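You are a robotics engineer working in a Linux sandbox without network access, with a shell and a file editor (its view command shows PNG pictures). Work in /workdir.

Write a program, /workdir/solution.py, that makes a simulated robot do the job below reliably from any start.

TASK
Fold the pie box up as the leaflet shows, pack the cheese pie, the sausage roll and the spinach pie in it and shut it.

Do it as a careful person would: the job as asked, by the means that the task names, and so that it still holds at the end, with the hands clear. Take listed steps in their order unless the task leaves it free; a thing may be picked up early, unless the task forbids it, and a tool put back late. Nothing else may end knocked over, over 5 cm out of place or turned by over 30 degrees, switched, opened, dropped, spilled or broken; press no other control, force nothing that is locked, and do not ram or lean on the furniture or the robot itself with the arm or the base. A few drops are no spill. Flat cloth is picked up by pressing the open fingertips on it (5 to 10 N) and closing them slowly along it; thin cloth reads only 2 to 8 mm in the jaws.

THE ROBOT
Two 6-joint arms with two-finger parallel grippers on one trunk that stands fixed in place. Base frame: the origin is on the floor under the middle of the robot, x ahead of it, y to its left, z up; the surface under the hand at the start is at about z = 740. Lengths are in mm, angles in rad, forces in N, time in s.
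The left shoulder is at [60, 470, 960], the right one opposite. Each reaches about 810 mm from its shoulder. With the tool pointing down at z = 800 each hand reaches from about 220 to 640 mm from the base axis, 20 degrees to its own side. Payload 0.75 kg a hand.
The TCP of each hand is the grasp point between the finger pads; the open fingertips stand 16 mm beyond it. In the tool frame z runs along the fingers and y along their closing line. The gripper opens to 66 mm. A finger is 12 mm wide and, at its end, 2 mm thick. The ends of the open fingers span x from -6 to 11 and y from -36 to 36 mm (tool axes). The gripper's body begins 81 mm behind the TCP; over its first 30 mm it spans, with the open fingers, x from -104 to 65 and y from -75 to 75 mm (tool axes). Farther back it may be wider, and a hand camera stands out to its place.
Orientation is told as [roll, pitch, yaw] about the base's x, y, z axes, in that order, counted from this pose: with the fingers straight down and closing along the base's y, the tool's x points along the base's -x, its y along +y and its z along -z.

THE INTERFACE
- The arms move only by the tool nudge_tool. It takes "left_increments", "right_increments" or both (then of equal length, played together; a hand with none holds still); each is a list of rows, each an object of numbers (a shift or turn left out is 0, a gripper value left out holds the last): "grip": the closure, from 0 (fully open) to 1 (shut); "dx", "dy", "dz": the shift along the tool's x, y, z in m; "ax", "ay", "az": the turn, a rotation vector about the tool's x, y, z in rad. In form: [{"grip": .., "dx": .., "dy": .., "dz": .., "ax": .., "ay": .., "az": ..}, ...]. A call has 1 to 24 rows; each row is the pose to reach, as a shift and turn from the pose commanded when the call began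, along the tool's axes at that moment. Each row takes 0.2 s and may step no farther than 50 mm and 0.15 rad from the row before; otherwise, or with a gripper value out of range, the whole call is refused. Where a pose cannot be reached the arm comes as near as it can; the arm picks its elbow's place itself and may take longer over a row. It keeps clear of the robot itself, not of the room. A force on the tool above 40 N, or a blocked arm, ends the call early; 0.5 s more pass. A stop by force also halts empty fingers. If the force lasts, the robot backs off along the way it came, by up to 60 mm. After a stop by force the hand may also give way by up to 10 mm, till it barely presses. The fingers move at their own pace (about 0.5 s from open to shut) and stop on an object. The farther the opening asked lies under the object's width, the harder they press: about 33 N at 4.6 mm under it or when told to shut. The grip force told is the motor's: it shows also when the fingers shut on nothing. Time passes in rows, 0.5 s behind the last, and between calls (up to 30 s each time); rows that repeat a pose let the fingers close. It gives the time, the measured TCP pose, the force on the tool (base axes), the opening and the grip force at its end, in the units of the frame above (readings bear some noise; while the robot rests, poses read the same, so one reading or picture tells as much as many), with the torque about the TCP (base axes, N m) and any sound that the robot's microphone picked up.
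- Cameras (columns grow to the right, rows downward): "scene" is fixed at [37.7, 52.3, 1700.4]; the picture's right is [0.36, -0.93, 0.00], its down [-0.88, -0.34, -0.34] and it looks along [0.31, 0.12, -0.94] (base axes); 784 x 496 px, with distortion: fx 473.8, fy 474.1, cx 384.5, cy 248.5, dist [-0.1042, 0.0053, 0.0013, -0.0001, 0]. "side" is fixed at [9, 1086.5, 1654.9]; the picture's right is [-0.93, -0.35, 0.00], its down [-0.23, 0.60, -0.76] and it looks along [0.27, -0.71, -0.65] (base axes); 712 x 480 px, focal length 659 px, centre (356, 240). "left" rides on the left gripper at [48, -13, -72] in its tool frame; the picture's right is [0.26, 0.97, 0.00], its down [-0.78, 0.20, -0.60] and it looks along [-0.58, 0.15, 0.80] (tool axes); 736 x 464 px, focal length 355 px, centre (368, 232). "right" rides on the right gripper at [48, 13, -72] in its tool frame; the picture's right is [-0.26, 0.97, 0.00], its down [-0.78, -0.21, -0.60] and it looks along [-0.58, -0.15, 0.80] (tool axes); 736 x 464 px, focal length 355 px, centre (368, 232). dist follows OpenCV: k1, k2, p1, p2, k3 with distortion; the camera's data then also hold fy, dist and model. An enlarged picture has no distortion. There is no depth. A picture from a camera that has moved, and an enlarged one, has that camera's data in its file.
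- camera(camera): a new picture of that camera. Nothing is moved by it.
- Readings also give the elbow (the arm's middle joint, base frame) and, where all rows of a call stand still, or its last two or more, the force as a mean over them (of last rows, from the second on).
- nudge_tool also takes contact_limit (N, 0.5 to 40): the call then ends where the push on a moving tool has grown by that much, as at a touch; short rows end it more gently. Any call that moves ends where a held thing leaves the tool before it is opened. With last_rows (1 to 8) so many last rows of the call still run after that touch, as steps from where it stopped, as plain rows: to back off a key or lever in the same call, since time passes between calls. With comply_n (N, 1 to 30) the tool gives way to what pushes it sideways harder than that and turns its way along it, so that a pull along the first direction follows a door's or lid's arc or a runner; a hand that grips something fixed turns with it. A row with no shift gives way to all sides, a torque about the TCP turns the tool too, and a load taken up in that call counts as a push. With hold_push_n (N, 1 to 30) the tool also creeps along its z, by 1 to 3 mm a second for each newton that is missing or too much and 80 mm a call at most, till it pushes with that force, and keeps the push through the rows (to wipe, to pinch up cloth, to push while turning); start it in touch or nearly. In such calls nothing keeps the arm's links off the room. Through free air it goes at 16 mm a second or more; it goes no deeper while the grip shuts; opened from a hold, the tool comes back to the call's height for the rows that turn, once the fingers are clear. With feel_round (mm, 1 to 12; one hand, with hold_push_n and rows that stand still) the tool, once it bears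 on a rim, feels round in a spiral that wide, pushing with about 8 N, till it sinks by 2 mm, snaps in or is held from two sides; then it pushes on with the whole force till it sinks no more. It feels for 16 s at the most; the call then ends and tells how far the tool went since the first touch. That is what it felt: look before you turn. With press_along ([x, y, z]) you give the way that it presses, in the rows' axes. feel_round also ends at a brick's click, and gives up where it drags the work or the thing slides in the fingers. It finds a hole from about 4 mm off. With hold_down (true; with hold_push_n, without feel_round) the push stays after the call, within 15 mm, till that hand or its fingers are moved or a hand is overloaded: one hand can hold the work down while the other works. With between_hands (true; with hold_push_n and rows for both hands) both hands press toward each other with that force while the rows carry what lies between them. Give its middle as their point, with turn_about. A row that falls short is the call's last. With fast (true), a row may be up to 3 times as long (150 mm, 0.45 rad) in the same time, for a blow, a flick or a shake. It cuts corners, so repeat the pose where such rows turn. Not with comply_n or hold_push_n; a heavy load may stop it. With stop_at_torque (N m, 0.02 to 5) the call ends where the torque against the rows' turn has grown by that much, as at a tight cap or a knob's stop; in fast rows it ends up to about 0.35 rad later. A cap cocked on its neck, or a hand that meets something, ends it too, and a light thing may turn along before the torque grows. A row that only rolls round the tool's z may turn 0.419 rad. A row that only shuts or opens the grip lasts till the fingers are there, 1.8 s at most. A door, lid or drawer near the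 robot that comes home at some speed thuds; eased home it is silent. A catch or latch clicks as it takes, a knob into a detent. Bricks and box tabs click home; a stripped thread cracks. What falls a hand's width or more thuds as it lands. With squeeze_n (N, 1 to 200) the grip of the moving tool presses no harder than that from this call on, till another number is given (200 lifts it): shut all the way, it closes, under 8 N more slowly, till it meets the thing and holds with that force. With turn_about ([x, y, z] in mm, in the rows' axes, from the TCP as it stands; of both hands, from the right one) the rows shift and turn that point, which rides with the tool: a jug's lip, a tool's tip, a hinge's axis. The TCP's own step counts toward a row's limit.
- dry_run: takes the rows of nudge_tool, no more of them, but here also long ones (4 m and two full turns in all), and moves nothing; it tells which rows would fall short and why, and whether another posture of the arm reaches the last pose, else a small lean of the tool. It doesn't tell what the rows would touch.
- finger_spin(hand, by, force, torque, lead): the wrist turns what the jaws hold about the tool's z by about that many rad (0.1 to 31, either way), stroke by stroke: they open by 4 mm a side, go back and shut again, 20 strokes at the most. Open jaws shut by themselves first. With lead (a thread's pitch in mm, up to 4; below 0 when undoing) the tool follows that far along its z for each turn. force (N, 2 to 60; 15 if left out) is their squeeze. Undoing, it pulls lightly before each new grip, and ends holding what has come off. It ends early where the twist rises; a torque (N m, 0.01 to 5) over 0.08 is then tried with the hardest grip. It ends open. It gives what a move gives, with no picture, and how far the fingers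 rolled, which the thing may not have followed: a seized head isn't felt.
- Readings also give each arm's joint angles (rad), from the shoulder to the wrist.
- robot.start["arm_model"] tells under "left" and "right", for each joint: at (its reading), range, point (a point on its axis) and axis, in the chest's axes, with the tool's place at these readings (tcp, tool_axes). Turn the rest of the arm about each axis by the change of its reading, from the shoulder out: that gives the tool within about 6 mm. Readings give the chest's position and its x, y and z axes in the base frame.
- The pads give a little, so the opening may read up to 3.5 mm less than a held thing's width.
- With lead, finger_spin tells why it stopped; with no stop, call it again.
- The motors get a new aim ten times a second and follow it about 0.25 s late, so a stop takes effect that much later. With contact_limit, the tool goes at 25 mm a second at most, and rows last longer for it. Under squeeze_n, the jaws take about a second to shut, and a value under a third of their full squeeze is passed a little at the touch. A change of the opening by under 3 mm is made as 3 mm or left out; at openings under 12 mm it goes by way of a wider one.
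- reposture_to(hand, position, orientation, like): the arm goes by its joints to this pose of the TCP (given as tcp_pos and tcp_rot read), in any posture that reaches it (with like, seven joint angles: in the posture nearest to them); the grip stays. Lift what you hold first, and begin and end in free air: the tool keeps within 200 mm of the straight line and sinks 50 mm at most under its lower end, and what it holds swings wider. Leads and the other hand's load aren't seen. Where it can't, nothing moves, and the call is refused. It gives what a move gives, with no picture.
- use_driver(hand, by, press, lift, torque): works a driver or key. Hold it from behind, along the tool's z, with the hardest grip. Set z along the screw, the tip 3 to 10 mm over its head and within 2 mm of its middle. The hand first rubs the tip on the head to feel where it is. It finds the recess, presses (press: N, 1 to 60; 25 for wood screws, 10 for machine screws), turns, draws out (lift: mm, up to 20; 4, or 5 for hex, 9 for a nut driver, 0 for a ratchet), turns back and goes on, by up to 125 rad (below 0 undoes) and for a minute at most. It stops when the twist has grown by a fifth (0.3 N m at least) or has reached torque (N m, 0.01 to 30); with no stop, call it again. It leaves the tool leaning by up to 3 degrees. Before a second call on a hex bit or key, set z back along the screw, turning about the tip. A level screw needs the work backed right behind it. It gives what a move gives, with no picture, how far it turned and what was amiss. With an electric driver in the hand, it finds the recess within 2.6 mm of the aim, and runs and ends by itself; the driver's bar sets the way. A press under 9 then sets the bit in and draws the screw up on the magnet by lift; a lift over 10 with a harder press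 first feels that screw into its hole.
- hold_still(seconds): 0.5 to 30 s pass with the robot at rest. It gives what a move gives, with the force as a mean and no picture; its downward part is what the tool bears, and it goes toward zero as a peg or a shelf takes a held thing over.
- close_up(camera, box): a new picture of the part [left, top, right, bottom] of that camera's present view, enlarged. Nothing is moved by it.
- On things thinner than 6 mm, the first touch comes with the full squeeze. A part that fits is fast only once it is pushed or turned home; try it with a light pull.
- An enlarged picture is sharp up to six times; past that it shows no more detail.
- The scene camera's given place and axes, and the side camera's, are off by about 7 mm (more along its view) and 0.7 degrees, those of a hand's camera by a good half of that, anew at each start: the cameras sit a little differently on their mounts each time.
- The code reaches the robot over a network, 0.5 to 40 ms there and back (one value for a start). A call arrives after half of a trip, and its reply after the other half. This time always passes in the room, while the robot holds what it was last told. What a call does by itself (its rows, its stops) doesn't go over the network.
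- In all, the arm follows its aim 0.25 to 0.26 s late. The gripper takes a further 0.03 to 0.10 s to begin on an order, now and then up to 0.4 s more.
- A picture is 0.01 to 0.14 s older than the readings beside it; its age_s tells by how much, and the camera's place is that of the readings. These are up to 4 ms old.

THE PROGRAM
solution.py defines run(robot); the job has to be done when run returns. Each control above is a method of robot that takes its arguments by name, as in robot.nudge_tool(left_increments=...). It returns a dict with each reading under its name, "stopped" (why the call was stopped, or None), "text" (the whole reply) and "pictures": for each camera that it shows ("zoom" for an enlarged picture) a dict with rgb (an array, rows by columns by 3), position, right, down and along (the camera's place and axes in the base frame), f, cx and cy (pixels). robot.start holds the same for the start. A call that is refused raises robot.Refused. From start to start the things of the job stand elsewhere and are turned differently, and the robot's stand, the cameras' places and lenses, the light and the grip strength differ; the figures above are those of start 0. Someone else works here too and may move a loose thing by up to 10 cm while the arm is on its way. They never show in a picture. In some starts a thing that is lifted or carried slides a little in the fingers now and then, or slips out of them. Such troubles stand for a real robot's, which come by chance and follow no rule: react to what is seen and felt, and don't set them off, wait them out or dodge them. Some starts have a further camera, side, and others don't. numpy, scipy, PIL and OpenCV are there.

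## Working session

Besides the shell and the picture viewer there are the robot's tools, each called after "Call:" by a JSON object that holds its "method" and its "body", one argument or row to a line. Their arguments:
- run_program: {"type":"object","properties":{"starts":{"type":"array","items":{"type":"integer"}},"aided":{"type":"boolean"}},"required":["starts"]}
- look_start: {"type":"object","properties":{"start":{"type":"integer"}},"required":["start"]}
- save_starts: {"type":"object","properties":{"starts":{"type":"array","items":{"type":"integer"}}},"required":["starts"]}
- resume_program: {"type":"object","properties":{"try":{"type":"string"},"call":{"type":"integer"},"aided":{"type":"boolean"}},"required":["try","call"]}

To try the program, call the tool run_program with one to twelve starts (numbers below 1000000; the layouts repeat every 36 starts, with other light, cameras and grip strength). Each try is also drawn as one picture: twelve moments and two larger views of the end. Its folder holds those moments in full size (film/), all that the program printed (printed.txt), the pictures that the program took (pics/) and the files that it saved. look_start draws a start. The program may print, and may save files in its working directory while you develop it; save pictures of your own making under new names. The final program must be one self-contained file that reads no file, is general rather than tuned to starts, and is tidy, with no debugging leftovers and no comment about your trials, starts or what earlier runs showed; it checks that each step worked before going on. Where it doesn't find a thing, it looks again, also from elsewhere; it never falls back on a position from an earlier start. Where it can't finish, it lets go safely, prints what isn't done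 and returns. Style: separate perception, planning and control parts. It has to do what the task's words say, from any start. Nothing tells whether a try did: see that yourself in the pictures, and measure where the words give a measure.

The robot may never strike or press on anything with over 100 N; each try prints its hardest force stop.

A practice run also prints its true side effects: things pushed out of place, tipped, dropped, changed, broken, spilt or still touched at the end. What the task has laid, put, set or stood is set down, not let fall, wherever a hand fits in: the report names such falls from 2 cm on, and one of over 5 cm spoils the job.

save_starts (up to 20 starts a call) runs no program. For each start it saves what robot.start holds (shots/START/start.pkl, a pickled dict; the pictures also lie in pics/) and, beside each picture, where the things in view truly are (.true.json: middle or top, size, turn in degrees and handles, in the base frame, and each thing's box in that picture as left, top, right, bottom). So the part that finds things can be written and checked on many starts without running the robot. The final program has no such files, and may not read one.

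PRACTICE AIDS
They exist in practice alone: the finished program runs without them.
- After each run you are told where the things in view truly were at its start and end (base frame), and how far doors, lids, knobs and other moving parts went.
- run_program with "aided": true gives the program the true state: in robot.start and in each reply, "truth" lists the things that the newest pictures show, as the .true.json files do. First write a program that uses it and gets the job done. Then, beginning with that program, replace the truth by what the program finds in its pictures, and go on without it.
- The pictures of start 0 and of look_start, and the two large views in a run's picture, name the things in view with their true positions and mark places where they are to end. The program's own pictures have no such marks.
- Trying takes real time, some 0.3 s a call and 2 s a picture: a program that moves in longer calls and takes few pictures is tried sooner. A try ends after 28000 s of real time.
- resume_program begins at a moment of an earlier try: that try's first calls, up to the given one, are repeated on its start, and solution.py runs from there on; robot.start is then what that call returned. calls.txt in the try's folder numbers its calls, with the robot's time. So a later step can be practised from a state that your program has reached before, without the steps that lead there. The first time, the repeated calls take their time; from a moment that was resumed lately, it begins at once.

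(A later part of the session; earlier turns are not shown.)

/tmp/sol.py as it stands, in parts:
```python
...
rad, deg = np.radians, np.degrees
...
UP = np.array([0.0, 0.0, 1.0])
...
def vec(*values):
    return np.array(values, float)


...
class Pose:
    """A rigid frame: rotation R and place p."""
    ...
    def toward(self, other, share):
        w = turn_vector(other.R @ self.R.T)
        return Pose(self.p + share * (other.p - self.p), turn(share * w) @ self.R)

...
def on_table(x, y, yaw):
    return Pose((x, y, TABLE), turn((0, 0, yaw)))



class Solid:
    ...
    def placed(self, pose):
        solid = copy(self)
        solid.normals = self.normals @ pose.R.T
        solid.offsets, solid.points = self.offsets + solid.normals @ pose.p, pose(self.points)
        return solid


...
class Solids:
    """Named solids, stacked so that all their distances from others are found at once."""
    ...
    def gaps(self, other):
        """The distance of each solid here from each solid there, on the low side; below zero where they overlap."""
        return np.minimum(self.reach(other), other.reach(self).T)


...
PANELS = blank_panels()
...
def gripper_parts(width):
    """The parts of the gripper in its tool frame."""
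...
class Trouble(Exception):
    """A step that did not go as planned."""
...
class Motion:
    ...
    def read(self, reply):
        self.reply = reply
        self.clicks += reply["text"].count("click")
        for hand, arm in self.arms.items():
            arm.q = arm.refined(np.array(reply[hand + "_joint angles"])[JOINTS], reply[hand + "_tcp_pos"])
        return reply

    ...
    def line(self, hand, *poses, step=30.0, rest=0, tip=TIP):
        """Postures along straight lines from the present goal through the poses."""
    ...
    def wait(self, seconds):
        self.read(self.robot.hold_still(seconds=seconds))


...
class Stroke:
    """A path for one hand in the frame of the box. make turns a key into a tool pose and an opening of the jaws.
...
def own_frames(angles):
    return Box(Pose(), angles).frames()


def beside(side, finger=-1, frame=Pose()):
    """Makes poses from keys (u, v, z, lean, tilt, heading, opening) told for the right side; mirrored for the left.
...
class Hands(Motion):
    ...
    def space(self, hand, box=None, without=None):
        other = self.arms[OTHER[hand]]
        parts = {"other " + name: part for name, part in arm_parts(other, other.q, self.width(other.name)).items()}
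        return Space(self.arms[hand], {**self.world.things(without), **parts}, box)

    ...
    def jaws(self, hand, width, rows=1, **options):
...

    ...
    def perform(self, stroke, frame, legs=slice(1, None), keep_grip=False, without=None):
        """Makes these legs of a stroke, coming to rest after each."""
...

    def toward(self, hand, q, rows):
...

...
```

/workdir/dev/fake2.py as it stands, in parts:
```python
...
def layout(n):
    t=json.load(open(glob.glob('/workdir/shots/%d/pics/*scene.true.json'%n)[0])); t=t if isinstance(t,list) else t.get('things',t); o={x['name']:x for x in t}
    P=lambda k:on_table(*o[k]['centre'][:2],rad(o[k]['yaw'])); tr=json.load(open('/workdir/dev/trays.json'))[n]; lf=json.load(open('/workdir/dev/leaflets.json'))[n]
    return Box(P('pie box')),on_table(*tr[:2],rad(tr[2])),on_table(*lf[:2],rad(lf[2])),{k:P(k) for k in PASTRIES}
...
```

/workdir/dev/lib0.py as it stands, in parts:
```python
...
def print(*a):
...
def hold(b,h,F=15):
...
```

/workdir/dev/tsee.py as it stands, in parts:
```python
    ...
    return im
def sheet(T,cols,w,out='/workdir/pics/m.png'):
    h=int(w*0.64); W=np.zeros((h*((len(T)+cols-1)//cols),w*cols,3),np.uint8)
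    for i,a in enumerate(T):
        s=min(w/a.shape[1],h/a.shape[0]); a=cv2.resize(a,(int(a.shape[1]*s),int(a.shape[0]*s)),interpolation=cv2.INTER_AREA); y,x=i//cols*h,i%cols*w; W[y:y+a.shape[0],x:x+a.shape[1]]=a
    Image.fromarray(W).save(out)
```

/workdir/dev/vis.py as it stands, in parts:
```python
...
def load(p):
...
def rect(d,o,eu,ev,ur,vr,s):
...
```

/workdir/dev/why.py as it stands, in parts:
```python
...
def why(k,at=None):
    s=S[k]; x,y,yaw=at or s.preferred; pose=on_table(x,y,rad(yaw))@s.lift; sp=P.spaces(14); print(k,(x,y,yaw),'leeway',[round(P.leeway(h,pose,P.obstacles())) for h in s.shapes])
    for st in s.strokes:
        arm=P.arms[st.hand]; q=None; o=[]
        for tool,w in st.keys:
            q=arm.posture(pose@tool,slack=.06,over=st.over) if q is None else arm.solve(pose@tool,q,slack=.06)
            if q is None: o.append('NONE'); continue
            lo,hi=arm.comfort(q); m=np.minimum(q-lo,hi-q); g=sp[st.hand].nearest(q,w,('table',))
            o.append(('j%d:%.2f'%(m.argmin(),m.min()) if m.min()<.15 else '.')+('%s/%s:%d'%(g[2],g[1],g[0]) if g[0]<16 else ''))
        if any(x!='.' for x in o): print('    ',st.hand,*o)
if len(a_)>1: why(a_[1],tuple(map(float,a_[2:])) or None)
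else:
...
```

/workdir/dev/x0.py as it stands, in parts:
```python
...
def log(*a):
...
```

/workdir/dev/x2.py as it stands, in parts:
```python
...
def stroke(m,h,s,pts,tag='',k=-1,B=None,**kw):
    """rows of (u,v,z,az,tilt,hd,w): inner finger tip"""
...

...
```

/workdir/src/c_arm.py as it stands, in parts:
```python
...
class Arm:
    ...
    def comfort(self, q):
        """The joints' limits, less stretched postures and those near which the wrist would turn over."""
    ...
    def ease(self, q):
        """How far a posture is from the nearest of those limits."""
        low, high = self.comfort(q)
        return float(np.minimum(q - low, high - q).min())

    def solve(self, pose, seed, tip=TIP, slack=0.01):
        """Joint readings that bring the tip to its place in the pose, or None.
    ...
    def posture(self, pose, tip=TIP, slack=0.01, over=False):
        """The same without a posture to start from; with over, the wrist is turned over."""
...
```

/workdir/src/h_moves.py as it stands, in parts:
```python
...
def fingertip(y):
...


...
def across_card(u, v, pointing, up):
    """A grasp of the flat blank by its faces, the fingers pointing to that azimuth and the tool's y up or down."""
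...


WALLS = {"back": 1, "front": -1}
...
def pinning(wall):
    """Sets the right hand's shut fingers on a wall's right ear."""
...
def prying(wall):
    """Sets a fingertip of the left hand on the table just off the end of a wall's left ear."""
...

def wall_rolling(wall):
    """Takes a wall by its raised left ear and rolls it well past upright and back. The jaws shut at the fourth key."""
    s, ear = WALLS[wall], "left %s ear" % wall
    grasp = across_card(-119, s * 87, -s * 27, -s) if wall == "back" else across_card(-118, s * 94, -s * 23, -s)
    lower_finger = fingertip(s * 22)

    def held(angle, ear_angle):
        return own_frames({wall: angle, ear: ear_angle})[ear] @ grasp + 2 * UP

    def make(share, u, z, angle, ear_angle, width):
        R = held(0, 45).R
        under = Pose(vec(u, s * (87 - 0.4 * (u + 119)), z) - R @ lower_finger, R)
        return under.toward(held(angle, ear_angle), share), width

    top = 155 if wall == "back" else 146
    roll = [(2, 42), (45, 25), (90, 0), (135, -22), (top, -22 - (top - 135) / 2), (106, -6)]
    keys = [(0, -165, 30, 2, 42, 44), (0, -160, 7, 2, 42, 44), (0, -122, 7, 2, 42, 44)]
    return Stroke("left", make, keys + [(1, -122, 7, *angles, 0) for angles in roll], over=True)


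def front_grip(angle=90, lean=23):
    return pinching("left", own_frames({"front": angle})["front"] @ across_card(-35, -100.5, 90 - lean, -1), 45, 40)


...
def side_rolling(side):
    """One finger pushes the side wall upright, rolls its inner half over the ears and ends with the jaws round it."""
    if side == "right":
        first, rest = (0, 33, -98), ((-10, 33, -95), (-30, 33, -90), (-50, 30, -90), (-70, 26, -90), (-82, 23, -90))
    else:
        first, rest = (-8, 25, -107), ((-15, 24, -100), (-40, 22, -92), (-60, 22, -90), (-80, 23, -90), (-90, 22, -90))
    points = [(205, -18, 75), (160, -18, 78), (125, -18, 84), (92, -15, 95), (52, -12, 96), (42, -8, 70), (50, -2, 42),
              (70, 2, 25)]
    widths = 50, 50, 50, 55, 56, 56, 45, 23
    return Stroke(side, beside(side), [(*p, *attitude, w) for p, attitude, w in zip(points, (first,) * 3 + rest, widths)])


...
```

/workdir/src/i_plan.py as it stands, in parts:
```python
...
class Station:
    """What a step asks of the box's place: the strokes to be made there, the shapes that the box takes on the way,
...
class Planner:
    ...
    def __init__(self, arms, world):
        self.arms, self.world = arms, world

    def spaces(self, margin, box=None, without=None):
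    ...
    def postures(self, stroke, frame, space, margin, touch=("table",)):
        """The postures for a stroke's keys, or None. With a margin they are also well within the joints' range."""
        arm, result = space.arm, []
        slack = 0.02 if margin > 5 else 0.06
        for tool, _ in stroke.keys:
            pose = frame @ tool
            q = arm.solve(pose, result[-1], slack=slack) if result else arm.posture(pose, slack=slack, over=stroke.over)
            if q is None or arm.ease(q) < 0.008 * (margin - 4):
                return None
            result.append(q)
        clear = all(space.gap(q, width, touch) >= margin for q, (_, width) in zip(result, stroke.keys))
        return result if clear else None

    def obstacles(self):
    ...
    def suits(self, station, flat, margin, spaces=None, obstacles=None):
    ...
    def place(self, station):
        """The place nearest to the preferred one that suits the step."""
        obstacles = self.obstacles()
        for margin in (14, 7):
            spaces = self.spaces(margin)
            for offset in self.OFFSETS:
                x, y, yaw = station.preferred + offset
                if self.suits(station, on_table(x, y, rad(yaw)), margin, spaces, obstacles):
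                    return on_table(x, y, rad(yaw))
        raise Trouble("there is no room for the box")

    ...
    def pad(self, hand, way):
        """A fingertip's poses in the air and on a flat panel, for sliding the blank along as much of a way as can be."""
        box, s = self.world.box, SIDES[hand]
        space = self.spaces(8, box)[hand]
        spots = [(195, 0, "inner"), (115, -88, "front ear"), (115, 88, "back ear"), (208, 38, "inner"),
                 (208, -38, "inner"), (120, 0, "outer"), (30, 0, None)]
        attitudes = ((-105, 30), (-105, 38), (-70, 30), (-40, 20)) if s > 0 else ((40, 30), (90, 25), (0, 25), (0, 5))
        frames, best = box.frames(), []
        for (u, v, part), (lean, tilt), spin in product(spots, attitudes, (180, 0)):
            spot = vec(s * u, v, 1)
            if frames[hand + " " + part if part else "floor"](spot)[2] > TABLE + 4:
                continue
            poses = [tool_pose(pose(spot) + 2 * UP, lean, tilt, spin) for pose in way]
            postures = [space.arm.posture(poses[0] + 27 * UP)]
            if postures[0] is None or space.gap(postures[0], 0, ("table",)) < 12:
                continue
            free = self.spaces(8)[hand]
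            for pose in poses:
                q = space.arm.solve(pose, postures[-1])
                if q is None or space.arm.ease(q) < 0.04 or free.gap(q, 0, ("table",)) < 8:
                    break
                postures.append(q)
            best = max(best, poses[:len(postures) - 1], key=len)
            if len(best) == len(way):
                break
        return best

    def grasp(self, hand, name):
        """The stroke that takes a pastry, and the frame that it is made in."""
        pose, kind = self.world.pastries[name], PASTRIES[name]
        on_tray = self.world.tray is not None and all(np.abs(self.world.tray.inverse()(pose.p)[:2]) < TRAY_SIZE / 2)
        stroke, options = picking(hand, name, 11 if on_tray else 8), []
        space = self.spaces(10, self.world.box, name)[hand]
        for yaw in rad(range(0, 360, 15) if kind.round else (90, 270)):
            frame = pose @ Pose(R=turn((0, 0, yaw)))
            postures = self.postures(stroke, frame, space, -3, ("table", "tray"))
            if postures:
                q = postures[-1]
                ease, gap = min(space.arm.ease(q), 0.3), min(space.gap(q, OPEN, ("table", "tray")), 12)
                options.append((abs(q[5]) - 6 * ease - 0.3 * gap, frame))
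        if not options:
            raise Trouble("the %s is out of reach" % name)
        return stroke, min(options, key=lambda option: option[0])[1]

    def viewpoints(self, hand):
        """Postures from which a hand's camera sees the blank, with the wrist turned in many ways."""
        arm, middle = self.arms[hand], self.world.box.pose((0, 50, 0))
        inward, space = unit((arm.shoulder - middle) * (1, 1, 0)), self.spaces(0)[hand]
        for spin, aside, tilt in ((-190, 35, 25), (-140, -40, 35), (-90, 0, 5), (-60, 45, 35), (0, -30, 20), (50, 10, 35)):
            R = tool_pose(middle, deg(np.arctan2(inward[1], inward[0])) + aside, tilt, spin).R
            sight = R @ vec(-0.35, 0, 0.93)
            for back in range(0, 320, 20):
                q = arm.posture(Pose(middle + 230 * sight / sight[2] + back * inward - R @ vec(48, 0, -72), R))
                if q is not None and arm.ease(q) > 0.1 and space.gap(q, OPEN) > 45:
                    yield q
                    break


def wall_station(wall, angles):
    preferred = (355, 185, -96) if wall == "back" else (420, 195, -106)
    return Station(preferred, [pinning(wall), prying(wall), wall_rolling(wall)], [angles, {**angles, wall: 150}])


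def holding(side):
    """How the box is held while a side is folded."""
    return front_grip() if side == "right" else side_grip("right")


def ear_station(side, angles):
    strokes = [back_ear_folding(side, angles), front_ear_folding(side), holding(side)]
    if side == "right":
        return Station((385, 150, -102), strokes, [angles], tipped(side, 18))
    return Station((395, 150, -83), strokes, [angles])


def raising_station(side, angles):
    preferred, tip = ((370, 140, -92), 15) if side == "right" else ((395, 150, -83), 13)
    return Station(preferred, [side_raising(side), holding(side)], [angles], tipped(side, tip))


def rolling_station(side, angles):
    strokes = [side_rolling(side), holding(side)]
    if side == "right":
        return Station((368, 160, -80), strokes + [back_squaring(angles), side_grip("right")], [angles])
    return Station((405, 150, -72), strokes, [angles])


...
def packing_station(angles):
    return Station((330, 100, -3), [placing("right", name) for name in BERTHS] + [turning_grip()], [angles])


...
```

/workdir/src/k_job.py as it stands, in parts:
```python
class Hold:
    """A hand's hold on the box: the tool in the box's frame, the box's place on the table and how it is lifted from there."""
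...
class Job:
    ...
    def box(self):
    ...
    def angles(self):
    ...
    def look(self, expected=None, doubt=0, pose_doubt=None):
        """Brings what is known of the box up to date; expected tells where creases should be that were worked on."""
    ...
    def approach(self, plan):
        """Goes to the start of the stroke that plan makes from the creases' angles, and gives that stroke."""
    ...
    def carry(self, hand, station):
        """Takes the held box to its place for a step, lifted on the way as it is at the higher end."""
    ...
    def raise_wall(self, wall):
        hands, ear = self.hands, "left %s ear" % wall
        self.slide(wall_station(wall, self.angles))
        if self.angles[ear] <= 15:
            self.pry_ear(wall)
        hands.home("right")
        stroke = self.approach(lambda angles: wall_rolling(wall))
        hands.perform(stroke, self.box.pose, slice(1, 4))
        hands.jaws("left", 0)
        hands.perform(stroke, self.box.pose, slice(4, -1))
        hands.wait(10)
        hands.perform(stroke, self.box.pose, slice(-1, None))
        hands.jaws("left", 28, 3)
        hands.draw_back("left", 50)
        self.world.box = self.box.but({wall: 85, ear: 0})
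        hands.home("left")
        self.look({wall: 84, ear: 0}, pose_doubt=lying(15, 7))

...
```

```bash
cd /workdir; python3 - <<'E'
p='/workdir/src/c_arm.py'; s=open(p).read()
s=s.replace('''        """How far a posture is from the nearest of those limits."""
        low, high = self.comfort(q)
        return float(np.minimum(q - low, high - q).min())
''','''        """About how far the hand can still go, in mm, before a joint meets one of those limits."""
        low, high = self.comfort(q)
        return float(np.min(np.minimum(q - low, high - q) * (500, 500, 250, 150, 200, 150)))
''')
open(p,'w').write(s)
p='/workdir/src/i_plan.py'; s=open(p).read()
s=s.replace("arm.ease(q) < 0.008 * (margin - 4)","arm.ease(q) < margin - 5").replace("space.arm.ease(q) < 0.04","space.arm.ease(q) < 8").replace("min(space.arm.ease(q), 0.3)","min(space.arm.ease(q), 40)").replace("6 * ease - 0.3 * gap","0.05 * ease - 0.3 * gap").replace("arm.ease(q) > 0.1 ","arm.ease(q) > 20 ")
open(p,'w').write(s)
p='/workdir/dev/why.py'; s=open(p).read()
s=s.replace("m=np.minimum(q-lo,hi-q);","m=np.minimum(q-lo,hi-q)*(500,500,250,150,200,150);").replace("'j%d:%.2f'%(m.argmin(),m.min()) if m.min()<.15","'j%d:%.0f'%(m.argmin(),m.min()) if m.min()<20").replace("print(k,(x,y,yaw),","print(k,x,y,yaw,")
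s=s.replace("if len(a_)>1: why","if 'quiet' in a_: pass\nelif len(a_)>1: why")
open(p,'w').write(s)
E
cat > /tmp/t.py <<'E'
import sys; sys.argv=['',"1",'quiet']; exec(open('/workdir/dev/why.py').read())
def ev(side,first,rest,at):
    points = [(205, -18, 75), (160, -18, 78), (125, -18, 84), (92, -15, 95), (52, -12, 96), (42, -8, 70), (50, -2, 42),(70, 2, 25)]
    st=Stroke(side, beside(side), [(*p, *a, w) for p, a, w in zip(points, (first,) * 3 + rest, (50, 50, 50, 55, 56, 56, 45, 23))])
    pose=on_table(*at[:2],rad(at[2])); arm=P.arms[side]; q=None; o=[]
    F=own_frames({'back':88,'front':90}); hold=holding(side).end
    So=Solids({**{n:PANELS[n].solid.placed(F[n]) for n in(side+' wing','lid','tuck')},**{'o '+n:p.placed(hold) for n,p in gripper_parts(0).items()}})
    g=np.min([Solids({n:p.placed(t) for n,p in gripper_parts(round(w)).items()}).gaps(So).min(0) for leg in st.legs for t,w in leg],0)
    for tool,w in st.keys:
        q=arm.posture(pose@tool,slack=.03) if q is None else arm.solve(pose@tool,q,slack=.03)
        o.append('NONE' if q is None else '(%.1f %.2f %.1f|%d)'%(*q[3:],arm.ease(q)))
    print(side,first,at,g[:3].round(),g[3:].min().round(),*o[:6])
R=((-10, 33, -95), (-30, 33, -90), (-50, 30, -90), (-70, 26, -90), (-82, 23, -90))
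L=((-15, 24, -100), (-40, 22, -92), (-60, 22, -90), (-80, 23, -90), (-90, 22, -90))
for at in((368,160,-80),(368,160,-90),(368,200,-85)):
  for f in((0,33,-98),(0,33,-90),(0,28,-90),(-8,30,-92)): ev('right',f,R,at)
for at in((405,150,-72),(405,150,-85)):
  for f in((-8,25,-107),(-8,20,-100),(-15,18,-100),(-15,22,-95),(-20,22,-107)): ev('left',f,((-20,18,-98),)+L[1:],at)
E
python3 /tmp/t.py
```

```text
right (0, 33, -98) (368, 160, -80) [22. 30. 35.] 19.0 (0.7 0.74 -3.0|0) (0.7 0.73 -2.9|13) (0.7 0.75 -2.8|31) (0.6 0.67 -2.7|43) (0.2 0.55 -2.4|59) (-0.2 0.63 -2.1|76)
right (0, 33, -90) (368, 160, -80) [22. 30. 35.] 19.0 NONE (0.7 0.75 -3.0|0) (0.7 0.76 -2.9|10) (0.6 0.67 -2.7|43) (0.2 0.55 -2.4|59) (-0.2 0.63 -2.1|76)
right (0, 28, -90) (368, 160, -80) [22. 30. 35.] 19.0 (0.6 0.76 -3.0|0) (0.6 0.78 -2.9|16) (0.5 0.82 -2.8|33) (0.6 0.67 -2.7|43) (0.2 0.55 -2.4|59) (-0.2 0.63 -2.1|76)
right (-8, 30, -92) (368, 160, -80) [24. 30. 35.] 19.0 (0.6 0.65 -3.0|0) (0.6 0.66 -2.9|12) (0.6 0.69 -2.8|31) (0.6 0.67 -2.7|43) (0.2 0.55 -2.4|59) (-0.2 0.63 -2.1|76)
right (0, 33, -98) (368, 160, -90) [22. 30. 35.] 19.0 (0.9 0.52 -2.9|7) (0.8 0.53 -2.8|36) (0.7 0.57 -2.6|59) (0.5 0.51 -2.4|52) (-0.0 0.51 -2.0|52) (-0.4 0.69 -1.8|88)
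right (0, 33, -90) (368, 160, -90) [22. 30. 35.] 19.0 (0.8 0.53 -3.0|0) (0.8 0.54 -2.9|14) (0.7 0.57 -2.7|37) (0.5 0.51 -2.4|52) (-0.0 0.51 -2.0|52) (-0.4 0.69 -1.8|88)
right (0, 28, -90) (368, 160, -90) [22. 30. 35.] 19.0 (0.7 0.56 -2.8|22) (0.6 0.60 -2.7|47) (0.5 0.65 -2.6|65) (0.5 0.51 -2.4|52) (-0.0 0.51 -2.0|52) (-0.4 0.69 -1.8|88)
right (-8, 30, -92) (368, 160, -90) [24. 30. 35.] 19.0 (0.7 0.45 -2.9|17) (0.6 0.48 -2.7|46) (0.5 0.53 -2.5|56) (0.5 0.51 -2.4|52) (-0.0 0.51 -2.0|52) (-0.4 0.69 -1.8|88)
right (0, 33, -98) (368, 200, -85) [22. 30. 35.] 19.0 (0.8 0.63 -2.9|20) (0.7 0.66 -2.7|44) (0.6 0.70 -2.6|64) (0.4 0.65 -2.4|80) (0.0 0.64 -2.2|77) (-0.3 0.81 -1.9|75)
right (0, 33, -90) (368, 200, -85) [22. 30. 35.] 19.0 (0.8 0.64 -3.0|0) (0.7 0.66 -2.8|23) (0.6 0.71 -2.7|43) (0.4 0.65 -2.4|80) (0.0 0.64 -2.2|77) (-0.3 0.81 -1.9|75)
right (0, 28, -90) (368, 200, -85) [22. 30. 35.] 19.0 (0.6 0.69 -2.8|27) (0.5 0.73 -2.7|48) (0.4 0.79 -2.6|65) (0.4 0.65 -2.4|80) (0.0 0.64 -2.2|77) (-0.3 0.81 -1.9|75)
right (-8, 30, -92) (368, 200, -85) [24. 30. 35.] 19.0 (0.6 0.57 -2.8|23) (0.5 0.61 -2.7|48) (0.4 0.67 -2.5|68) (0.4 0.65 -2.4|80) (0.0 0.64 -2.2|77) (-0.3 0.81 -1.9|75)
left (-8, 25, -107) (405, 150, -72) [24. 28. 29.] 16.0 (1.0 0.44 3.0|0) NONE (0.8 0.38 -2.8|25) (0.2 0.46 -2.3|41) (-0.2 0.38 -1.9|26) (-0.5 0.44 -1.6|37)
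left (-8, 20, -100) (405, 150, -72) [24. 28. 29.] 16.0 (0.6 0.45 -3.0|0) (0.6 0.43 -2.8|25) (0.5 0.44 -2.6|37) (0.2 0.46 -2.3|41) (-0.2 0.38 -1.9|26) (-0.5 0.44 -1.6|37)
left (-15, 18, -100) (405, 150, -72) [25. 28. 29.] 16.0 (0.5 0.41 -2.9|15) (0.5 0.41 -2.6|31) (0.4 0.43 -2.5|35) (0.2 0.46 -2.3|41) (-0.2 0.38 -1.9|26) (-0.5 0.44 -1.6|37)
left (-15, 22, -95) (405, 150, -72) [25. 28. 29.] 16.0 (0.8 0.39 3.0|0) NONE (0.6 0.36 -2.8|21) (0.2 0.46 -2.3|41) (-0.2 0.38 -1.9|26) (-0.5 0.44 -1.6|37)
left (-20, 22, -107) (405, 150, -72) [25. 28. 29.] 16.0 (0.8 0.33 -3.0|0) (0.6 0.30 -2.7|10) (0.5 0.32 -2.5|13) (0.2 0.46 -2.3|41) (-0.2 0.38 -1.9|26) (-0.5 0.44 -1.6|37)
left (-8, 25, -107) (405, 150, -85) [24. 28. 29.] 16.0 (0.8 0.63 2.9|10) (0.8 0.58 3.0|0) NONE (0.4 0.56 -2.7|37) (0.2 0.40 -2.6|29) (-0.3 0.35 -2.1|20)
left (-8, 20, -100) (405, 150, -85) [24. 28. 29.] 16.0 (0.6 0.62 3.0|0) NONE (0.5 0.59 -3.0|2) (0.4 0.56 -2.7|37) (0.2 0.40 -2.6|29) (-0.3 0.35 -2.1|20)
left (-15, 18, -100) (405, 150, -85) [25. 28. 29.] 16.0 NONE (0.5 0.55 -3.0|0) (0.5 0.56 -2.9|18) (0.4 0.56 -2.7|37) (0.2 0.40 -2.6|29) (-0.3 0.35 -2.1|20)
left (-15, 22, -95) (405, 150, -85) [25. 28. 29.] 16.0 (0.7 0.57 2.8|27) (0.7 0.53 3.0|2) NONE (0.4 0.56 -2.7|37) (0.2 0.40 -2.6|29) (-0.3 0.35 -2.1|20)
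left (-20, 22, -107) (405, 150, -85) [25. 28. 29.] 16.0 (0.7 0.52 3.0|0) NONE (0.6 0.47 -2.9|11) (0.4 0.56 -2.7|37) (0.2 0.40 -2.6|29) (-0.3 0.35 -2.1|20)
```

```bash
cd /workdir; python3 - <<'E'
p='/workdir/src/h_moves.py'; s=open(p).read()
s=s.replace("first, rest = (0, 33, -98), ((-10, 33, -95),","first, rest = (0, 29, -106), ((-10, 32, -97),").replace("(-8, 25, -107), ((-15, 24, -100), (-40, 22, -92)","(-15, 17, -109), ((-22, 19, -101), (-40, 22, -92)").replace("[(205, -18, 75)","[(200, -18, 75)")
open(p,'w').write(s)
p='/workdir/src/i_plan.py'; s=open(p).read()
s=s.replace('''        self.arms, self.world = arms, world
''','''        self.arms, self.world, self.chosen = arms, world, {}
''')
s=s.replace('''        obstacles = self.obstacles()
        for margin in (14, 7):
            spaces = self.spaces(margin)
            for offset in self.OFFSETS:
                x, y, yaw = station.preferred + offset
                if self.suits(station, on_table(x, y, rad(yaw)), margin, spaces, obstacles):
                    return on_table(x, y, rad(yaw))
''','''        obstacles, key = self.obstacles(), tuple(station.preferred)
        if key in self.chosen and self.suits(station, self.chosen[key], 7):
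            return self.chosen[key]
        for margin in (14, 7):
            spaces = self.spaces(margin)
            for x, y, yaw in station.preferred + self.OFFSETS:
                self.chosen[key] = on_table(x, y, rad(yaw))
                if self.suits(station, self.chosen[key], margin, spaces, obstacles):
                    return self.chosen[key]
''')
s=s.replace('return Station((395, 150, -83), strokes, [angles])','return Station((392, 148, -85), strokes, [angles])').replace('((395, 150, -83), 13)','((392, 148, -85), 13)').replace("(368, 160, -80), strokes","(368, 155, -83), strokes").replace("Station((330, 100, -3)","Station((335, 95, -3)")
open(p,'w').write(s)
E
python3 dev/why.py 1; export OMP_NUM_THREADS=1; (timeout 560 python3 dev/fake2.py 1 0 2 3 4 5 6 7 8 9 > /tmp/a.txt &  timeout 560 python3 dev/fake2.py 10 11 12 13 14 15 16 17 18 19 > /tmp/b.txt; wait); cat /tmp/a.txt /tmp/b.txt | cut -c1-250
```

```text
back 355.0 185.0 -96.0 leeway [23, 21]
front 420.0 195.0 -106.0 leeway [69, 69]
ear right 385.0 150.0 -102.0 leeway [89]
raise right 370.0 140.0 -92.0 leeway [71]
roll right 368.0 155.0 -83.0 leeway [90]
ear left 392.0 148.0 -85.0 leeway [121]
raise left 392.0 148.0 -85.0 leeway [112]
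roll left 405.0 150.0 -72.0 leeway [89]
pack 335.0 95.0 -3.0 leeway [19]
     left . .deck/minus finger:13
lid 385.0 150.0 -86.0 leeway [116]
1 ft(371,172,-96) rfw(420,195,-106) frbei(385,150,-102) rrs(370,140,-92) sbwu(368,155,-83) flbei(392,148,-85) rls(392,148,-85) ralls(405,150,-72) pcp(347,95,-3) fllw(385,150,-86) t657 cpu17
0 views right 4 ft(322,276,-76) rbw(319,245,-96) rfw(420,267,-106) frbei(385,150,-102) rrs(370,140,-92) sbwu(368,155,-83) flbei(392,148,-85) rls(392,148,-85) ralls(405,150,-72) pcp(335,95,-3) fllw(385,150,-86) t680 cpu23
2 views right 4 ft(310,160,-111) rbw(319,185,-96) rfw(420,195,-106) frbei(385,150,-102) rrs(370,140,-92) sbwu(368,155,-83) flbei(392,148,-85) rls(392,148,-85) ralls(405,150,-72) pcp(347,95,-3) fllw(385,150,-86) t673 cpu19
3 views right 4 ft(343,175,-70) rbw(343,233,-96) rfw(420,243,-106) frbei(385,150,-102) rrs(370,140,-92) sbwu(368,155,-83) flbei(392,148,-85) rls(392,148,-85) ralls(405,150,-72) pcp(347,95,-3) fllw(385,150,-86) t676 cpu17
4 views right 4 ft(361,217,-76) rbw(355,185,-96) rfw(420,195,-106) frbei(385,150,-102) rrs(370,140,-92) sbwu(368,155,-83) flbei(392,148,-85) rls(392,148,-85) ralls(405,150,-72) pcp(347,95,-3) fllw(385,150,-86) t682 cpu17
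5 views right 4 ft(319,163,-57) 
   !! raise the back wall: there is no room for the box place<slide<raise_wall
   
   !! raise the back wall: there is no room for the box place<slide<raise_wall
   t0 cpu11
6 ft(361,111,-65) rbw(343,185,-96) rfw(420,195,-106) frbei(385,150,-102) rrs(370,140,-92) sbwu(368,155,-83) flbei(392,148,-85) rls(392,148,-85) ralls(405,150,-72) pcp(347,95,-3) fllw(385,150,-86) t684 cpu18
7 views right 4 ft(301,275,-129) 
   !! raise the back wall: there is no room for the box place<slide<raise_wall
   
   !! raise the back wall: there is no room for the box place<slide<raise_wall
   t0 cpu11
8 ft(362,20,-126) rbw(343,185,-92) rfw(420,195,-106) frbei(385,150,-102) rrs(370,140,-92) sbwu(368,155,-83) flbei(392,148,-85) rls(392,148,-85) ralls(405,150,-72) pcp(347,95,-3) fllw(385,150,-86) t680 cpu17
9 views right 4 ft(384,315,-69) rbw(331,233,-92) rfw(408,219,-110) frbei(385,150,-102) rrs(370,140,-92) sbwu(356,155,-83) [17s] flbei(368,160,-93) rls(368,160,-93) ralls(369,174,-76) pcp(335,107,-11) fllw(373,174,-90) t694 cpu42
10 ft(351,91,-82) rbw(355,197,-96) rfw(420,195,-106) frbei(385,150,-102) rrs(370,140,-92) sbwu(368,155,-83) flbei(392,148,-85) rls(392,148,-85) ralls(405,150,-72) pcp(347,95,-3) fllw(385,150,-86) t676 cpu17
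11 views right 4 ft(345,310,-81) rbw(355,185,-92) rfw(420,207,-106) frbei(385,150,-102) rrs(370,140,-92) sbwu(368,155,-83) flbei(392,148,-85) rls(392,148,-85) ralls(405,150,-72) pcp(347,95,-3) fllw(385,150,-86) t684 cpu17
12 ft(372,92,-66) rbw(355,185,-96) rfw(420,195,-106) frbei(385,150,-102) rrs(370,140,-92) sbwu(368,155,-83) flbei(392,148,-85) rls(392,148,-85) ralls(405,150,-72) pcp(347,95,-3) fllw(385,150,-86) t672 cpu17
13 views right 4 ft(361,277,-72) rbw(343,245,-100) rfw(432,219,-110) frbei(385,150,-102) rrs(370,140,-92) sbwu(368,155,-83) flbei(392,148,-85) rls(392,148,-85) ralls(405,150,-72) pcp(347,95,-3) fllw(385,150,-86) t676 cpu17
14 views right 4 ft(307,180,-98) 
   !! raise the back wall: there is no room for the box place<slide<raise_wall
   
   !! raise the back wall: there is no room for the box place<slide<raise_wall
   t0 cpu10
15 ft(361,146,-85) rbw(343,185,-96) rfw(420,195,-106) frbei(385,150,-102) rrs(370,140,-92) sbwu(368,155,-83) flbei(392,148,-85) rls(392,148,-85) ralls(405,150,-72) pcp(347,95,-3) fllw(385,150,-86) t678 cpu17
16 views right 4 ft(308,130,-88) 
   !! raise the back wall: there is no room for the box place<slide<raise_wall
   
   !! raise the back wall: there is no room for the box place<slide<raise_wall
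   t0 cpu12
17 views right 4 ft(318,54,-116) rbw(319,137,-88) rfw(420,195,-106) frbei(385,150,-102) rrs(370,140,-92) sbwu(368,155,-83) flbei(392,148,-85) rls(392,148,-85) ralls(405,150,-72) pcp(347,95,-3) fllw(385,150,-86) t678 cpu20
18 ft(402,286,-104) rbw(343,233,-96) rfw(408,231,-110) frbei(385,150,-102) rrs(370,140,-92) sbwu(368,155,-83) flbei(392,148,-85) rls(392,148,-85) ralls(405,150,-72) pcp(347,95,-3) fllw(385,150,-86) t678 cpu18
19 views right 4 ft(295,202,-95) 
   !! raise the back wall: there is no room for the box place<slide<raise_wall
   
   !! raise the back wall: there is no room for the box place<slide<raise_wall
   t0 cpu11
```

```bash
cd /workdir; for x in "5 back 319 185 -96" "5 back 319 185 -88" "14 back 307 220 -96" "14 back 307 220 -84" "19 back 315 260 -96" "19 back 330 260 -112" "7 back 305 220 -90" "16 back 305 185 -90" "16 back 320 185 -76"; do python3 dev/why.py $x; done
```

```text
back 319.0 185.0 -96.0 leeway [4, 9]
back 319.0 185.0 -88.0 leeway [7, 10]
back 307.0 220.0 -96.0 leeway [8, 2]
back 307.0 220.0 -84.0 leeway [9, 2]
     right j1:16 j1:0
     left . . . . . . . .deck/housing:6 .
back 315.0 260.0 -96.0 leeway [8, 5]
     right . j1:8
back 330.0 260.0 -112.0 leeway [3, 7]
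     left NONE j4:0leaflet/housing:-15 j4:8leaflet/housing:3 j4:8leaflet/housing:5 . . . . .
back 305.0 220.0 -90.0 leeway [11, 5]
back 305.0 185.0 -90.0 leeway [14, 5]
     left . . . . . . . .deck/housing:15 .
back 320.0 185.0 -76.0 leeway [3, 4]
     right j1:0 NONE
     left . . . . . . . .deck/housing:0 .
```

```bash
cd /workdir; python3 - <<'E'
p='/workdir/src/h_moves.py'; s=open(p).read()
a=s.index('def wall_rolling'); b=s.index('def front_grip')
s=s[:a]+'''def by_the_ear(wall, angle, ear_angle):
    """The tool that holds a wall's left ear."""
    ear = "left %s ear" % wall
    grasp = across_card(-119, 87, -27, -1) if wall == "back" else across_card(-118, -94, 23, 1)
    return own_frames({wall: angle, ear: ear_angle})[ear] @ grasp + 2 * UP


def wall_raising(wall):
    """Slips a finger under a wall's pried-up left ear, shuts the jaws at the fourth key and rolls the wall upright."""
    s, R = WALLS[wall], by_the_ear(wall, 0, 45).R

    def make(share, u, z, angle, ear_angle, width):
        under = Pose(vec(u, s * (87 - 0.4 * (u + 119)), z) - R @ fingertip(s * 22), R)
        return under.toward(by_the_ear(wall, angle, ear_angle), share), width

    keys = [(0, -165, 30, 2, 42, 44), (0, -160, 7, 2, 42, 44), (0, -122, 7, 2, 42, 44)]
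    keys += [(1, -122, 7, *angles, 0) for angles in ((2, 42), (45, 25), (90, 0))]
    return Stroke("left", make, keys, over=True)


def wall_creasing(wall):
    """Rolls the held wall far past upright, so that it stands once it springs back."""
    top = (156, -32) if wall == "back" else (146, -27)
    return Stroke("left", lambda *angles: (by_the_ear(wall, *angles), 0), [(90, 0), (135, -22), top, (106, -6)], over=True)


'''+s[b:]
open(p,'w').write(s)
p='/workdir/src/i_plan.py'; s=open(p).read()
a=s.index('def wall_station'); b=s.index('def holding')
s=s[:a]+'''def wall_station(wall, angles):
    """The back wall is raised near the robot and creased farther out, where the front wall is done next."""
    strokes = [pinning(wall), prying(wall), wall_raising(wall)]
    if wall == "back":
        return Station((345, 185, -96), strokes, [angles])
    return Station((415, 195, -104), strokes + [wall_creasing(name) for name in WALLS], [angles, {**angles, "back": 152}])


'''+s[b:]
open(p,'w').write(s)
p='/workdir/src/k_job.py'; s=open(p).read()
a=s.index('        stroke = self.approach(lambda angles: wall_rolling'); b=s.index('        hands.jaws("left", 28, 3)')
s=s[:a]+'''        stroke = self.approach(lambda angles: wall_raising(wall))
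        hands.perform(stroke, self.box.pose, slice(1, 4))
        hands.jaws("left", 0)
        hands.perform(stroke, self.box.pose, slice(4, None))
        self.holds["left"] = hold = Hold(stroke.end, self.box.pose)
        self.look({wall: 88, ear: 0})
        if self.angles[wall] < 62:
            raise Trouble("the ear has slipped from the jaws")
        if wall == "back":
            self.carry("left", wall_station("front", self.angles))
        hands.perform(wall_creasing(wall), hold.flat, slice(1, -1))
        hands.wait(10)
        hands.perform(wall_creasing(wall), hold.flat, slice(-1, None))
        del self.holds["left"]
'''+s[b:]
open(p,'w').write(s)
E
python3 dev/why.py 1 | head -5; export OMP_NUM_THREADS=1; (timeout 560 python3 dev/fake2.py 1 0 5 7 9 3 > /tmp/a.txt &  timeout 560 python3 dev/fake2.py 13 14 16 18 19 > /tmp/b.txt; wait); cat /tmp/a.txt /tmp/b.txt | sed 's/frbei.*fllw/../' | cut -c1-200
```

```text
back 345.0 185.0 -96.0 leeway [27]
front 415.0 195.0 -104.0 leeway [68, 55]
     left . .deck/housing:12 . . . .
ear right 385.0 150.0 -102.0 leeway [89]
raise right 370.0 140.0 -92.0 leeway [71]
1 ft(371,172,-96) rbw(427,195,-104) ..(385,150,-86) t659 cpu19
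0 views right 4 ft(322,276,-76) rbw(427,267,-104) ..(385,150,-86) t665 cpu22
5 views right 4 ft(319,163,-57) rbw(427,195,-104) ..(385,150,-86) t659 cpu18
7 views right 4 ft(301,275,-129) rbw(427,207,-104) ..(385,150,-86) t665 cpu18
9 views right 4 ft(384,315,-69) rbw(403,231,-108) ..(373,174,-90) t679 cpu52
3 views right 4 ft(343,175,-70) rbw(427,243,-104) ..(385,150,-86) t660 cpu14
13 views right 4 ft(361,277,-72) rbw(427,231,-104) ..(385,150,-86) t660 cpu23
14 views right 4 ft(307,180,-98) rbw(427,219,-104) ..(385,150,-86) t645 cpu17
16 views right 4 ft(308,130,-88) rbw(427,195,-104) ..(385,150,-86) t663 cpu15
18 ft(402,286,-104) rbw(403,231,-108) ..(385,150,-86) t662 cpu18
19 views right 4 ft(295,202,-95) rbw(403,231,-108) ..(385,150,-86) t641 cpu18
```

```bash
cd /workdir; ./mk truth stop="raise the front"; git add -A >/dev/null; git commit -qm "job, planner" ; cat > lg <<'E'
#!/bin/bash
# lg RUN [pattern] : log lines;  V=1 shows the call traces too
d=$(ls -d runs/$(printf %03d $((10#$1)))_*); echo $d
if [ -n "$V" ]; then cat $d/log.txt; else grep -v "^    #" $d/log.txt; fi | sed -n "${2:-1,\$}p" | cut -c1-${W:-200}
E
```

```text
bash: git: command not found
bash: git: command not found
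```

Call:
{"method": "run_program", "body": {
  "starts": [0,5],
  "aided": true
}}

```text
start 0: the program crashed; ended at 3 s after 2 calls; force stops 0; side effects: none; picture: runs/061_start0/film.png
truly, at the start (base frame, mm): pie box middle [322.0, 276.0, 741.0], turned -76.0 degrees; cheese pie middle [302.0, -76.0, 754.0], turned -78.0 degrees; pie box inside top [326.0, 277.0, 742.0], turned -76.0 degrees; sausage roll middle [388.0, -57.0, 755.0], turned -78.0 degrees; spinach pie middle [474.0, -39.0, 754.0], turned -78.0 degrees; pastry tray middle [388.0, -57.0, 744.0], turned -78.0 degrees; pie box right inner wall middle [369.0, 91.0, 741.0], turned to 0.0 degrees (shut 90.0, open 0.0); pie box left back ear middle [380.0, 409.0, 741.0], turned to 0.0 degrees (shut 90.0, open 0.0); pie box right wall top middle [360.0, 124.0, 741.0], turned to 0.0 degrees (shut 90.0, open 0.0); pie box back wall middle [410.0, 298.0, 741.0], turned to -0.0 degrees (shut 90.0, open 0.0); pie box left outer wall middle [292.0, 395.0, 741.0], turned to -0.0 degrees (shut 90.0, open 0.0); pie box left lid wing middle [472.0, 424.0, 741.0], turned to 0.0 degrees (shut 90.0, open 0.0); pie box left wall top middle [284.0, 429.0, 741.0], turned to 0.0 degrees (shut 90.0, open 0.0); pie box right outer wall middle [352.0, 157.0, 741.0], turned to -0.0 degrees (shut 90.0, open 0.0); pie box right front ear middle [264.0, 144.0, 741.0], turned to -0.0 degrees (shut 90.0, open 0.0); pie box lid middle [496.0, 320.0, 741.0], turned to -0.0 degrees (shut 90.0, open 0.0)
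truly, at the end (base frame, mm): pie box middle [322.0, 276.0, 741.0], turned -76.0 degrees; cheese pie middle [302.0, -76.0, 754.0], turned -78.0 degrees; pie box inside top [326.0, 277.0, 742.0], turned -76.0 degrees; sausage roll middle [388.0, -57.0, 755.0], turned -78.0 degrees; spinach pie middle [474.0, -39.0, 754.0], turned -78.0 degrees; dehumidifier fan middle [480.0, -540.0, 910.0], turned to -0.0 degrees (shut 0.0, open 360.0); pie box left wall top middle [284.0, 429.0, 741.0], turned to 0.0 degrees (shut 90.0, open 0.0); pie box left inner wall middle [275.0, 462.0, 741.0], turned to 0.0 degrees (shut 90.0, open 0.0); pie box left back ear middle [380.0, 409.0, 741.0], turned to 0.0 degrees (shut 90.0, open 0.0); pie box left outer wall middle [292.0, 395.0, 741.0], turned to -0.0 degrees (shut 90.0, open 0.0); pie box left lid wing middle [472.0, 424.0, 741.0], turned to 0.0 degrees (shut 90.0, open 0.0); pie box left front ear middle [208.0, 365.0, 741.0], turned to -0.0 degrees (shut 90.0, open 0.0); pie box back wall middle [410.0, 298.0, 741.0], turned to -0.0 degrees (shut 90.0, open 0.0); pie box lid middle [496.0, 320.0, 741.0], turned to -0.0 degrees (shut 90.0, open 0.0); pie box front wall middle [235.0, 254.0, 741.0], turned to 0.0 degrees (shut 90.0, open 0.0); pie box tuck flap middle [580.0, 341.0, 741.0], turned to -0.0 degrees (shut 90.0, open 0.0)
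truly, parts that move: pie box right inner wall turns from 90 (shut) to 0 (open) degrees: 0 at the start, 0 to 0 on the way, 0 at the end; pie box left back ear turns from 90 (shut) to 0 (open) degrees: 0 at the start, 0 to 0 on the way, 0 at the end; pie box right wall top turns from 90 (shut) to 0 (open) degrees: 0 at the start, 0 to 0 on the way, 0 at the end; pie box back wall turns from 90 (shut) to 0 (open) degrees: -0 at the start, -0 to -0 on the way, -0 at the end; pie box left outer wall turns from 90 (shut) to 0 (open) degrees: -0 at the start, -0 to -0 on the way, -0 at the end; pie box left lid wing turns from 90 (shut) to 0 (open) degrees: 0 at the start, 0 to 0 on the way, 0 at the end; pie box left wall top turns from 90 (shut) to 0 (open) degrees: 0 at the start, 0 to 0 on the way, 0 at the end; pie box right outer wall turns from 90 (shut) to 0 (open) degrees: -0 at the start, -0 to -0 on the way, -0 at the end
Traceback (most recent call last):
  File "solution.py", line 2368, in run
    try: j.run()
         ~~~~~^^
  File "solution.py", line 1887, in run
    self.attempt(name, step)
    ~~~~~~~~~~~~^^^^^^^^^^^^
  File "solution.py", line 2343, in attempt
    super().attempt(name,g)
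    ~~~~~~~~~~~~~~~^^^^^^^^
  File "solution.py", line 1893, in attempt
    step()
    ~~~~^^
  File "solution.py", line 2341, in g
    try: step()
         ~~~~^^
  File "solution.py", line 1939, in survey
    view = self.eyes.table()
  File "solution.py", line 1175, in table
    return self.overhead(np.array(corners, float))
           ~~~~~~~~~~~~~^^^^^^^^^^^^^^^^^^^^^^^^^^
  File "solution.py", line 1156, in overhead
    return View(self.enlarged("scene", [*(middle - half), *(middle + half)]), self.scene, focus, 0.7)
                ~~~~~~~~~~~~~^^^^^^^^^^^^^^^^^^^^^^^^^^^^^^^^^^^^^^^^^^^^^^^
  File "solution.py", line 1145, in enlarged
    return self.motion.read(reply)["pictures"]["zoom"]
           ~~~~~~~~~~~~~~~~^^^^^^^
  File "solution.py", line 506, in read
    arm.q = arm.refined(np.array(reply[hand + "_joint angles"])[JOINTS], reply[hand + "_tcp_pos"])
                                 ~~~~~^^^^^^^^^^^^^^^^^^^^^^^^
KeyError: 'left_joint angles'

start 5: the program crashed; ended at 3 s after 2 calls; force stops 0; side effects: none; picture: runs/061_start5/film.png
truly, at the start (base frame, mm): pie box middle [319.0, 163.0, 741.0], turned -57.0 degrees; cheese pie middle [290.0, -148.0, 754.0], turned -124.0 degrees; pie box inside top [322.0, 165.0, 742.0], turned -57.0 degrees; sausage roll middle [363.0, -197.0, 755.0], turned -124.0 degrees; spinach pie middle [436.0, -247.0, 754.0], turned -124.0 degrees; pastry tray middle [363.0, -197.0, 744.0], turned -124.0 degrees; pie box front wall middle [243.0, 114.0, 741.0], turned to 0.0 degrees (shut 90.0, open 0.0); pie box right front ear middle [307.0, 19.0, 741.0], turned to -0.0 degrees (shut 90.0, open 0.0); pie box right outer wall middle [386.0, 60.0, 741.0], turned to -0.0 degrees (shut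 90.0, open 0.0); pie box left front ear middle [182.0, 211.0, 741.0], turned to -0.0 degrees (shut 90.0, open 0.0); pie box left outer wall middle [252.0, 266.0, 741.0], turned to -0.0 degrees (shut 90.0, open 0.0); pie box back wall middle [395.0, 212.0, 741.0], turned to -0.0 degrees (shut 90.0, open 0.0); pie box right wall top middle [405.0, 31.0, 741.0], turned to 0.0 degrees (shut 90.0, open 0.0); pie box right inner wall middle [423.0, 3.0, 741.0], turned to 0.0 degrees (shut 90.0, open 0.0); pie box left wall top middle [233.0, 295.0, 741.0], turned to 0.0 degrees (shut 90.0, open 0.0); pie box right back ear middle [456.0, 116.0, 741.0], turned to 0.0 degrees (shut 90.0, open 0.0)
truly, at the end (base frame, mm): pie box middle [319.0, 163.0, 741.0], turned -57.0 degrees; cheese pie middle [290.0, -148.0, 754.0], turned -124.0 degrees; pie box inside top [322.0, 165.0, 742.0], turned -57.0 degrees; sausage roll middle [363.0, -197.0, 755.0], turned -124.0 degrees; spinach pie middle [436.0, -247.0, 754.0], turned -124.0 degrees; dehumidifier fan middle [480.0, -640.0, 910.0], turned to -0.0 degrees (shut 0.0, open 360.0); pie box left lid wing middle [413.0, 351.0, 741.0], turned to 0.0 degrees (shut 90.0, open 0.0); pie box left back ear middle [331.0, 308.0, 741.0], turned to 0.0 degrees (shut 90.0, open 0.0); pie box left inner wall middle [215.0, 324.0, 741.0], turned to 0.0 degrees (shut 90.0, open 0.0); pie box left wall top middle [233.0, 295.0, 741.0], turned to 0.0 degrees (shut 90.0, open 0.0); pie box left outer wall middle [252.0, 266.0, 741.0], turned to -0.0 degrees (shut 90.0, open 0.0); pie box lid middle [470.0, 261.0, 741.0], turned to -0.0 degrees (shut 90.0, open 0.0); pie box back wall middle [395.0, 212.0, 741.0], turned to -0.0 degrees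 (shut 90.0, open 0.0); pie box tuck flap middle [542.0, 308.0, 741.0], turned to -0.0 degrees (shut 90.0, open 0.0); pastry tray middle [363.0, -197.0, 744.0], turned -124.0 degrees; dehumidifier switch middle [352.0, -820.0, 915.0], turned to -0.0 degrees (shut 0.0, open 56.0)
truly, parts that move: pie box front wall turns from 90 (shut) to 0 (open) degrees: 0 at the start, 0 to 0 on the way, 0 at the end; pie box right front ear turns from 90 (shut) to 0 (open) degrees: -0 at the start, -0 to -0 on the way, -0 at the end; pie box right outer wall turns from 90 (shut) to 0 (open) degrees: -0 at the start, -0 to -0 on the way, -0 at the end; pie box left front ear turns from 90 (shut) to 0 (open) degrees: -0 at the start, -0 to -0 on the way, -0 at the end; pie box left outer wall turns from 90 (shut) to 0 (open) degrees: -0 at the start, -0 to -0 on the way, -0 at the end; pie box back wall turns from 90 (shut) to 0 (open) degrees: -0 at the start, -0 to -0 on the way, -0 at the end; pie box right wall top turns from 90 (shut) to 0 (open) degrees: 0 at the start, 0 to 0 on the way, 0 at the end; pie box right inner wall turns from 90 (shut) to 0 (open) degrees: 0 at the start, 0 to 0 on the way, 0 at the end
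Traceback (most recent call last):
  File "solution.py", line 2368, in run
    try: j.run()
         ~~~~~^^
  File "solution.py", line 1887, in run
    self.attempt(name, step)
    ~~~~~~~~~~~~^^^^^^^^^^^^
  File "solution.py", line 2343, in attempt
    super().attempt(name,g)
    ~~~~~~~~~~~~~~~^^^^^^^^
  File "solution.py", line 1893, in attempt
    step()
    ~~~~^^
  File "solution.py", line 2341, in g
    try: step()
         ~~~~^^
  File "solution.py", line 1939, in survey
    view = self.eyes.table()
  File "solution.py", line 1175, in table
    return self.overhead(np.array(corners, float))
           ~~~~~~~~~~~~~^^^^^^^^^^^^^^^^^^^^^^^^^^
  File "solution.py", line 1156, in overhead
    return View(self.enlarged("scene", [*(middle - half), *(middle + half)]), self.scene, focus, 0.7)
                ~~~~~~~~~~~~~^^^^^^^^^^^^^^^^^^^^^^^^^^^^^^^^^^^^^^^^^^^^^^^
  File "solution.py", line 1145, in enlarged
    return self.motion.read(reply)["pictures"]["zoom"]
           ~~~~~~~~~~~~~~~~^^^^^^^
  File "solution.py", line 506, in read
    arm.q = arm.refined(np.array(reply[hand + "_joint angles"])[JOINTS], reply[hand + "_tcp_pos"])
                                 ~~~~~^^^^^^^^^^^^^^^^^^^^^^^^
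KeyError: 'left_joint angles'
```

```bash
cd /workdir; sed -i 's/return self.motion.read(reply)\["pictures"\]\["zoom"\]/return reply["pictures"]["zoom"]/' src/g2_eyes.py; cat > /tmp/t.py <<'E'
exec(open('/workdir/dev/vis.py').read())
import glob
T=[]
for n in(0,5,8,9,12,17):
    d=load(glob.glob('/workdir/shots/%d/pics/*scene.png'%n)[0]); a=rect(d,(0,0,740),(0,-1,0),(1,0,0),(0,900),(100,800),0.55); a=(255*(a/255.)**0.6).astype(np.uint8)
    for y in range(0,900,100): cv2.line(a,(int(y*.55),0),(int(y*.55),12),(255,0,0),1); cv2.putText(a,str(-y),(int(y*.55),25),0,.4,(255,0,0))
    t=json.load(open(glob.glob('/workdir/shots/%d/pics/*scene.true.json'%n)[0])); t=t if isinstance(t,list) else t['things']
    print(n,[(x['name'],x['centre'],x.get('size')) for x in t if not x['name'].startswith(('pie','chee','spin','saus'))]); T.append(a)
Image.fromarray(np.vstack([np.hstack(T[:3]),np.hstack(T[3:])])).save('/workdir/pics/m.png')
E
python3 /tmp/t.py; ./mk truth stop="raise the front"
```

```text
0 [('pastry tray', [388.0, -57.0, 744.0], [140.0, 280.0, 8.0])]
5 [('pastry tray', [363.0, -197.0, 744.0], [140.0, 280.0, 8.0])]
8 []
9 []
12 [('pastry tray', [422.0, -263.0, 745.0], [140.0, 280.0, 8.0]), ('dehumidifier fan', [530.0, -690.0, 910.0], None)]
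17 [('pastry tray', [355.0, -257.0, 745.0], [140.0, 280.0, 8.0])]
```

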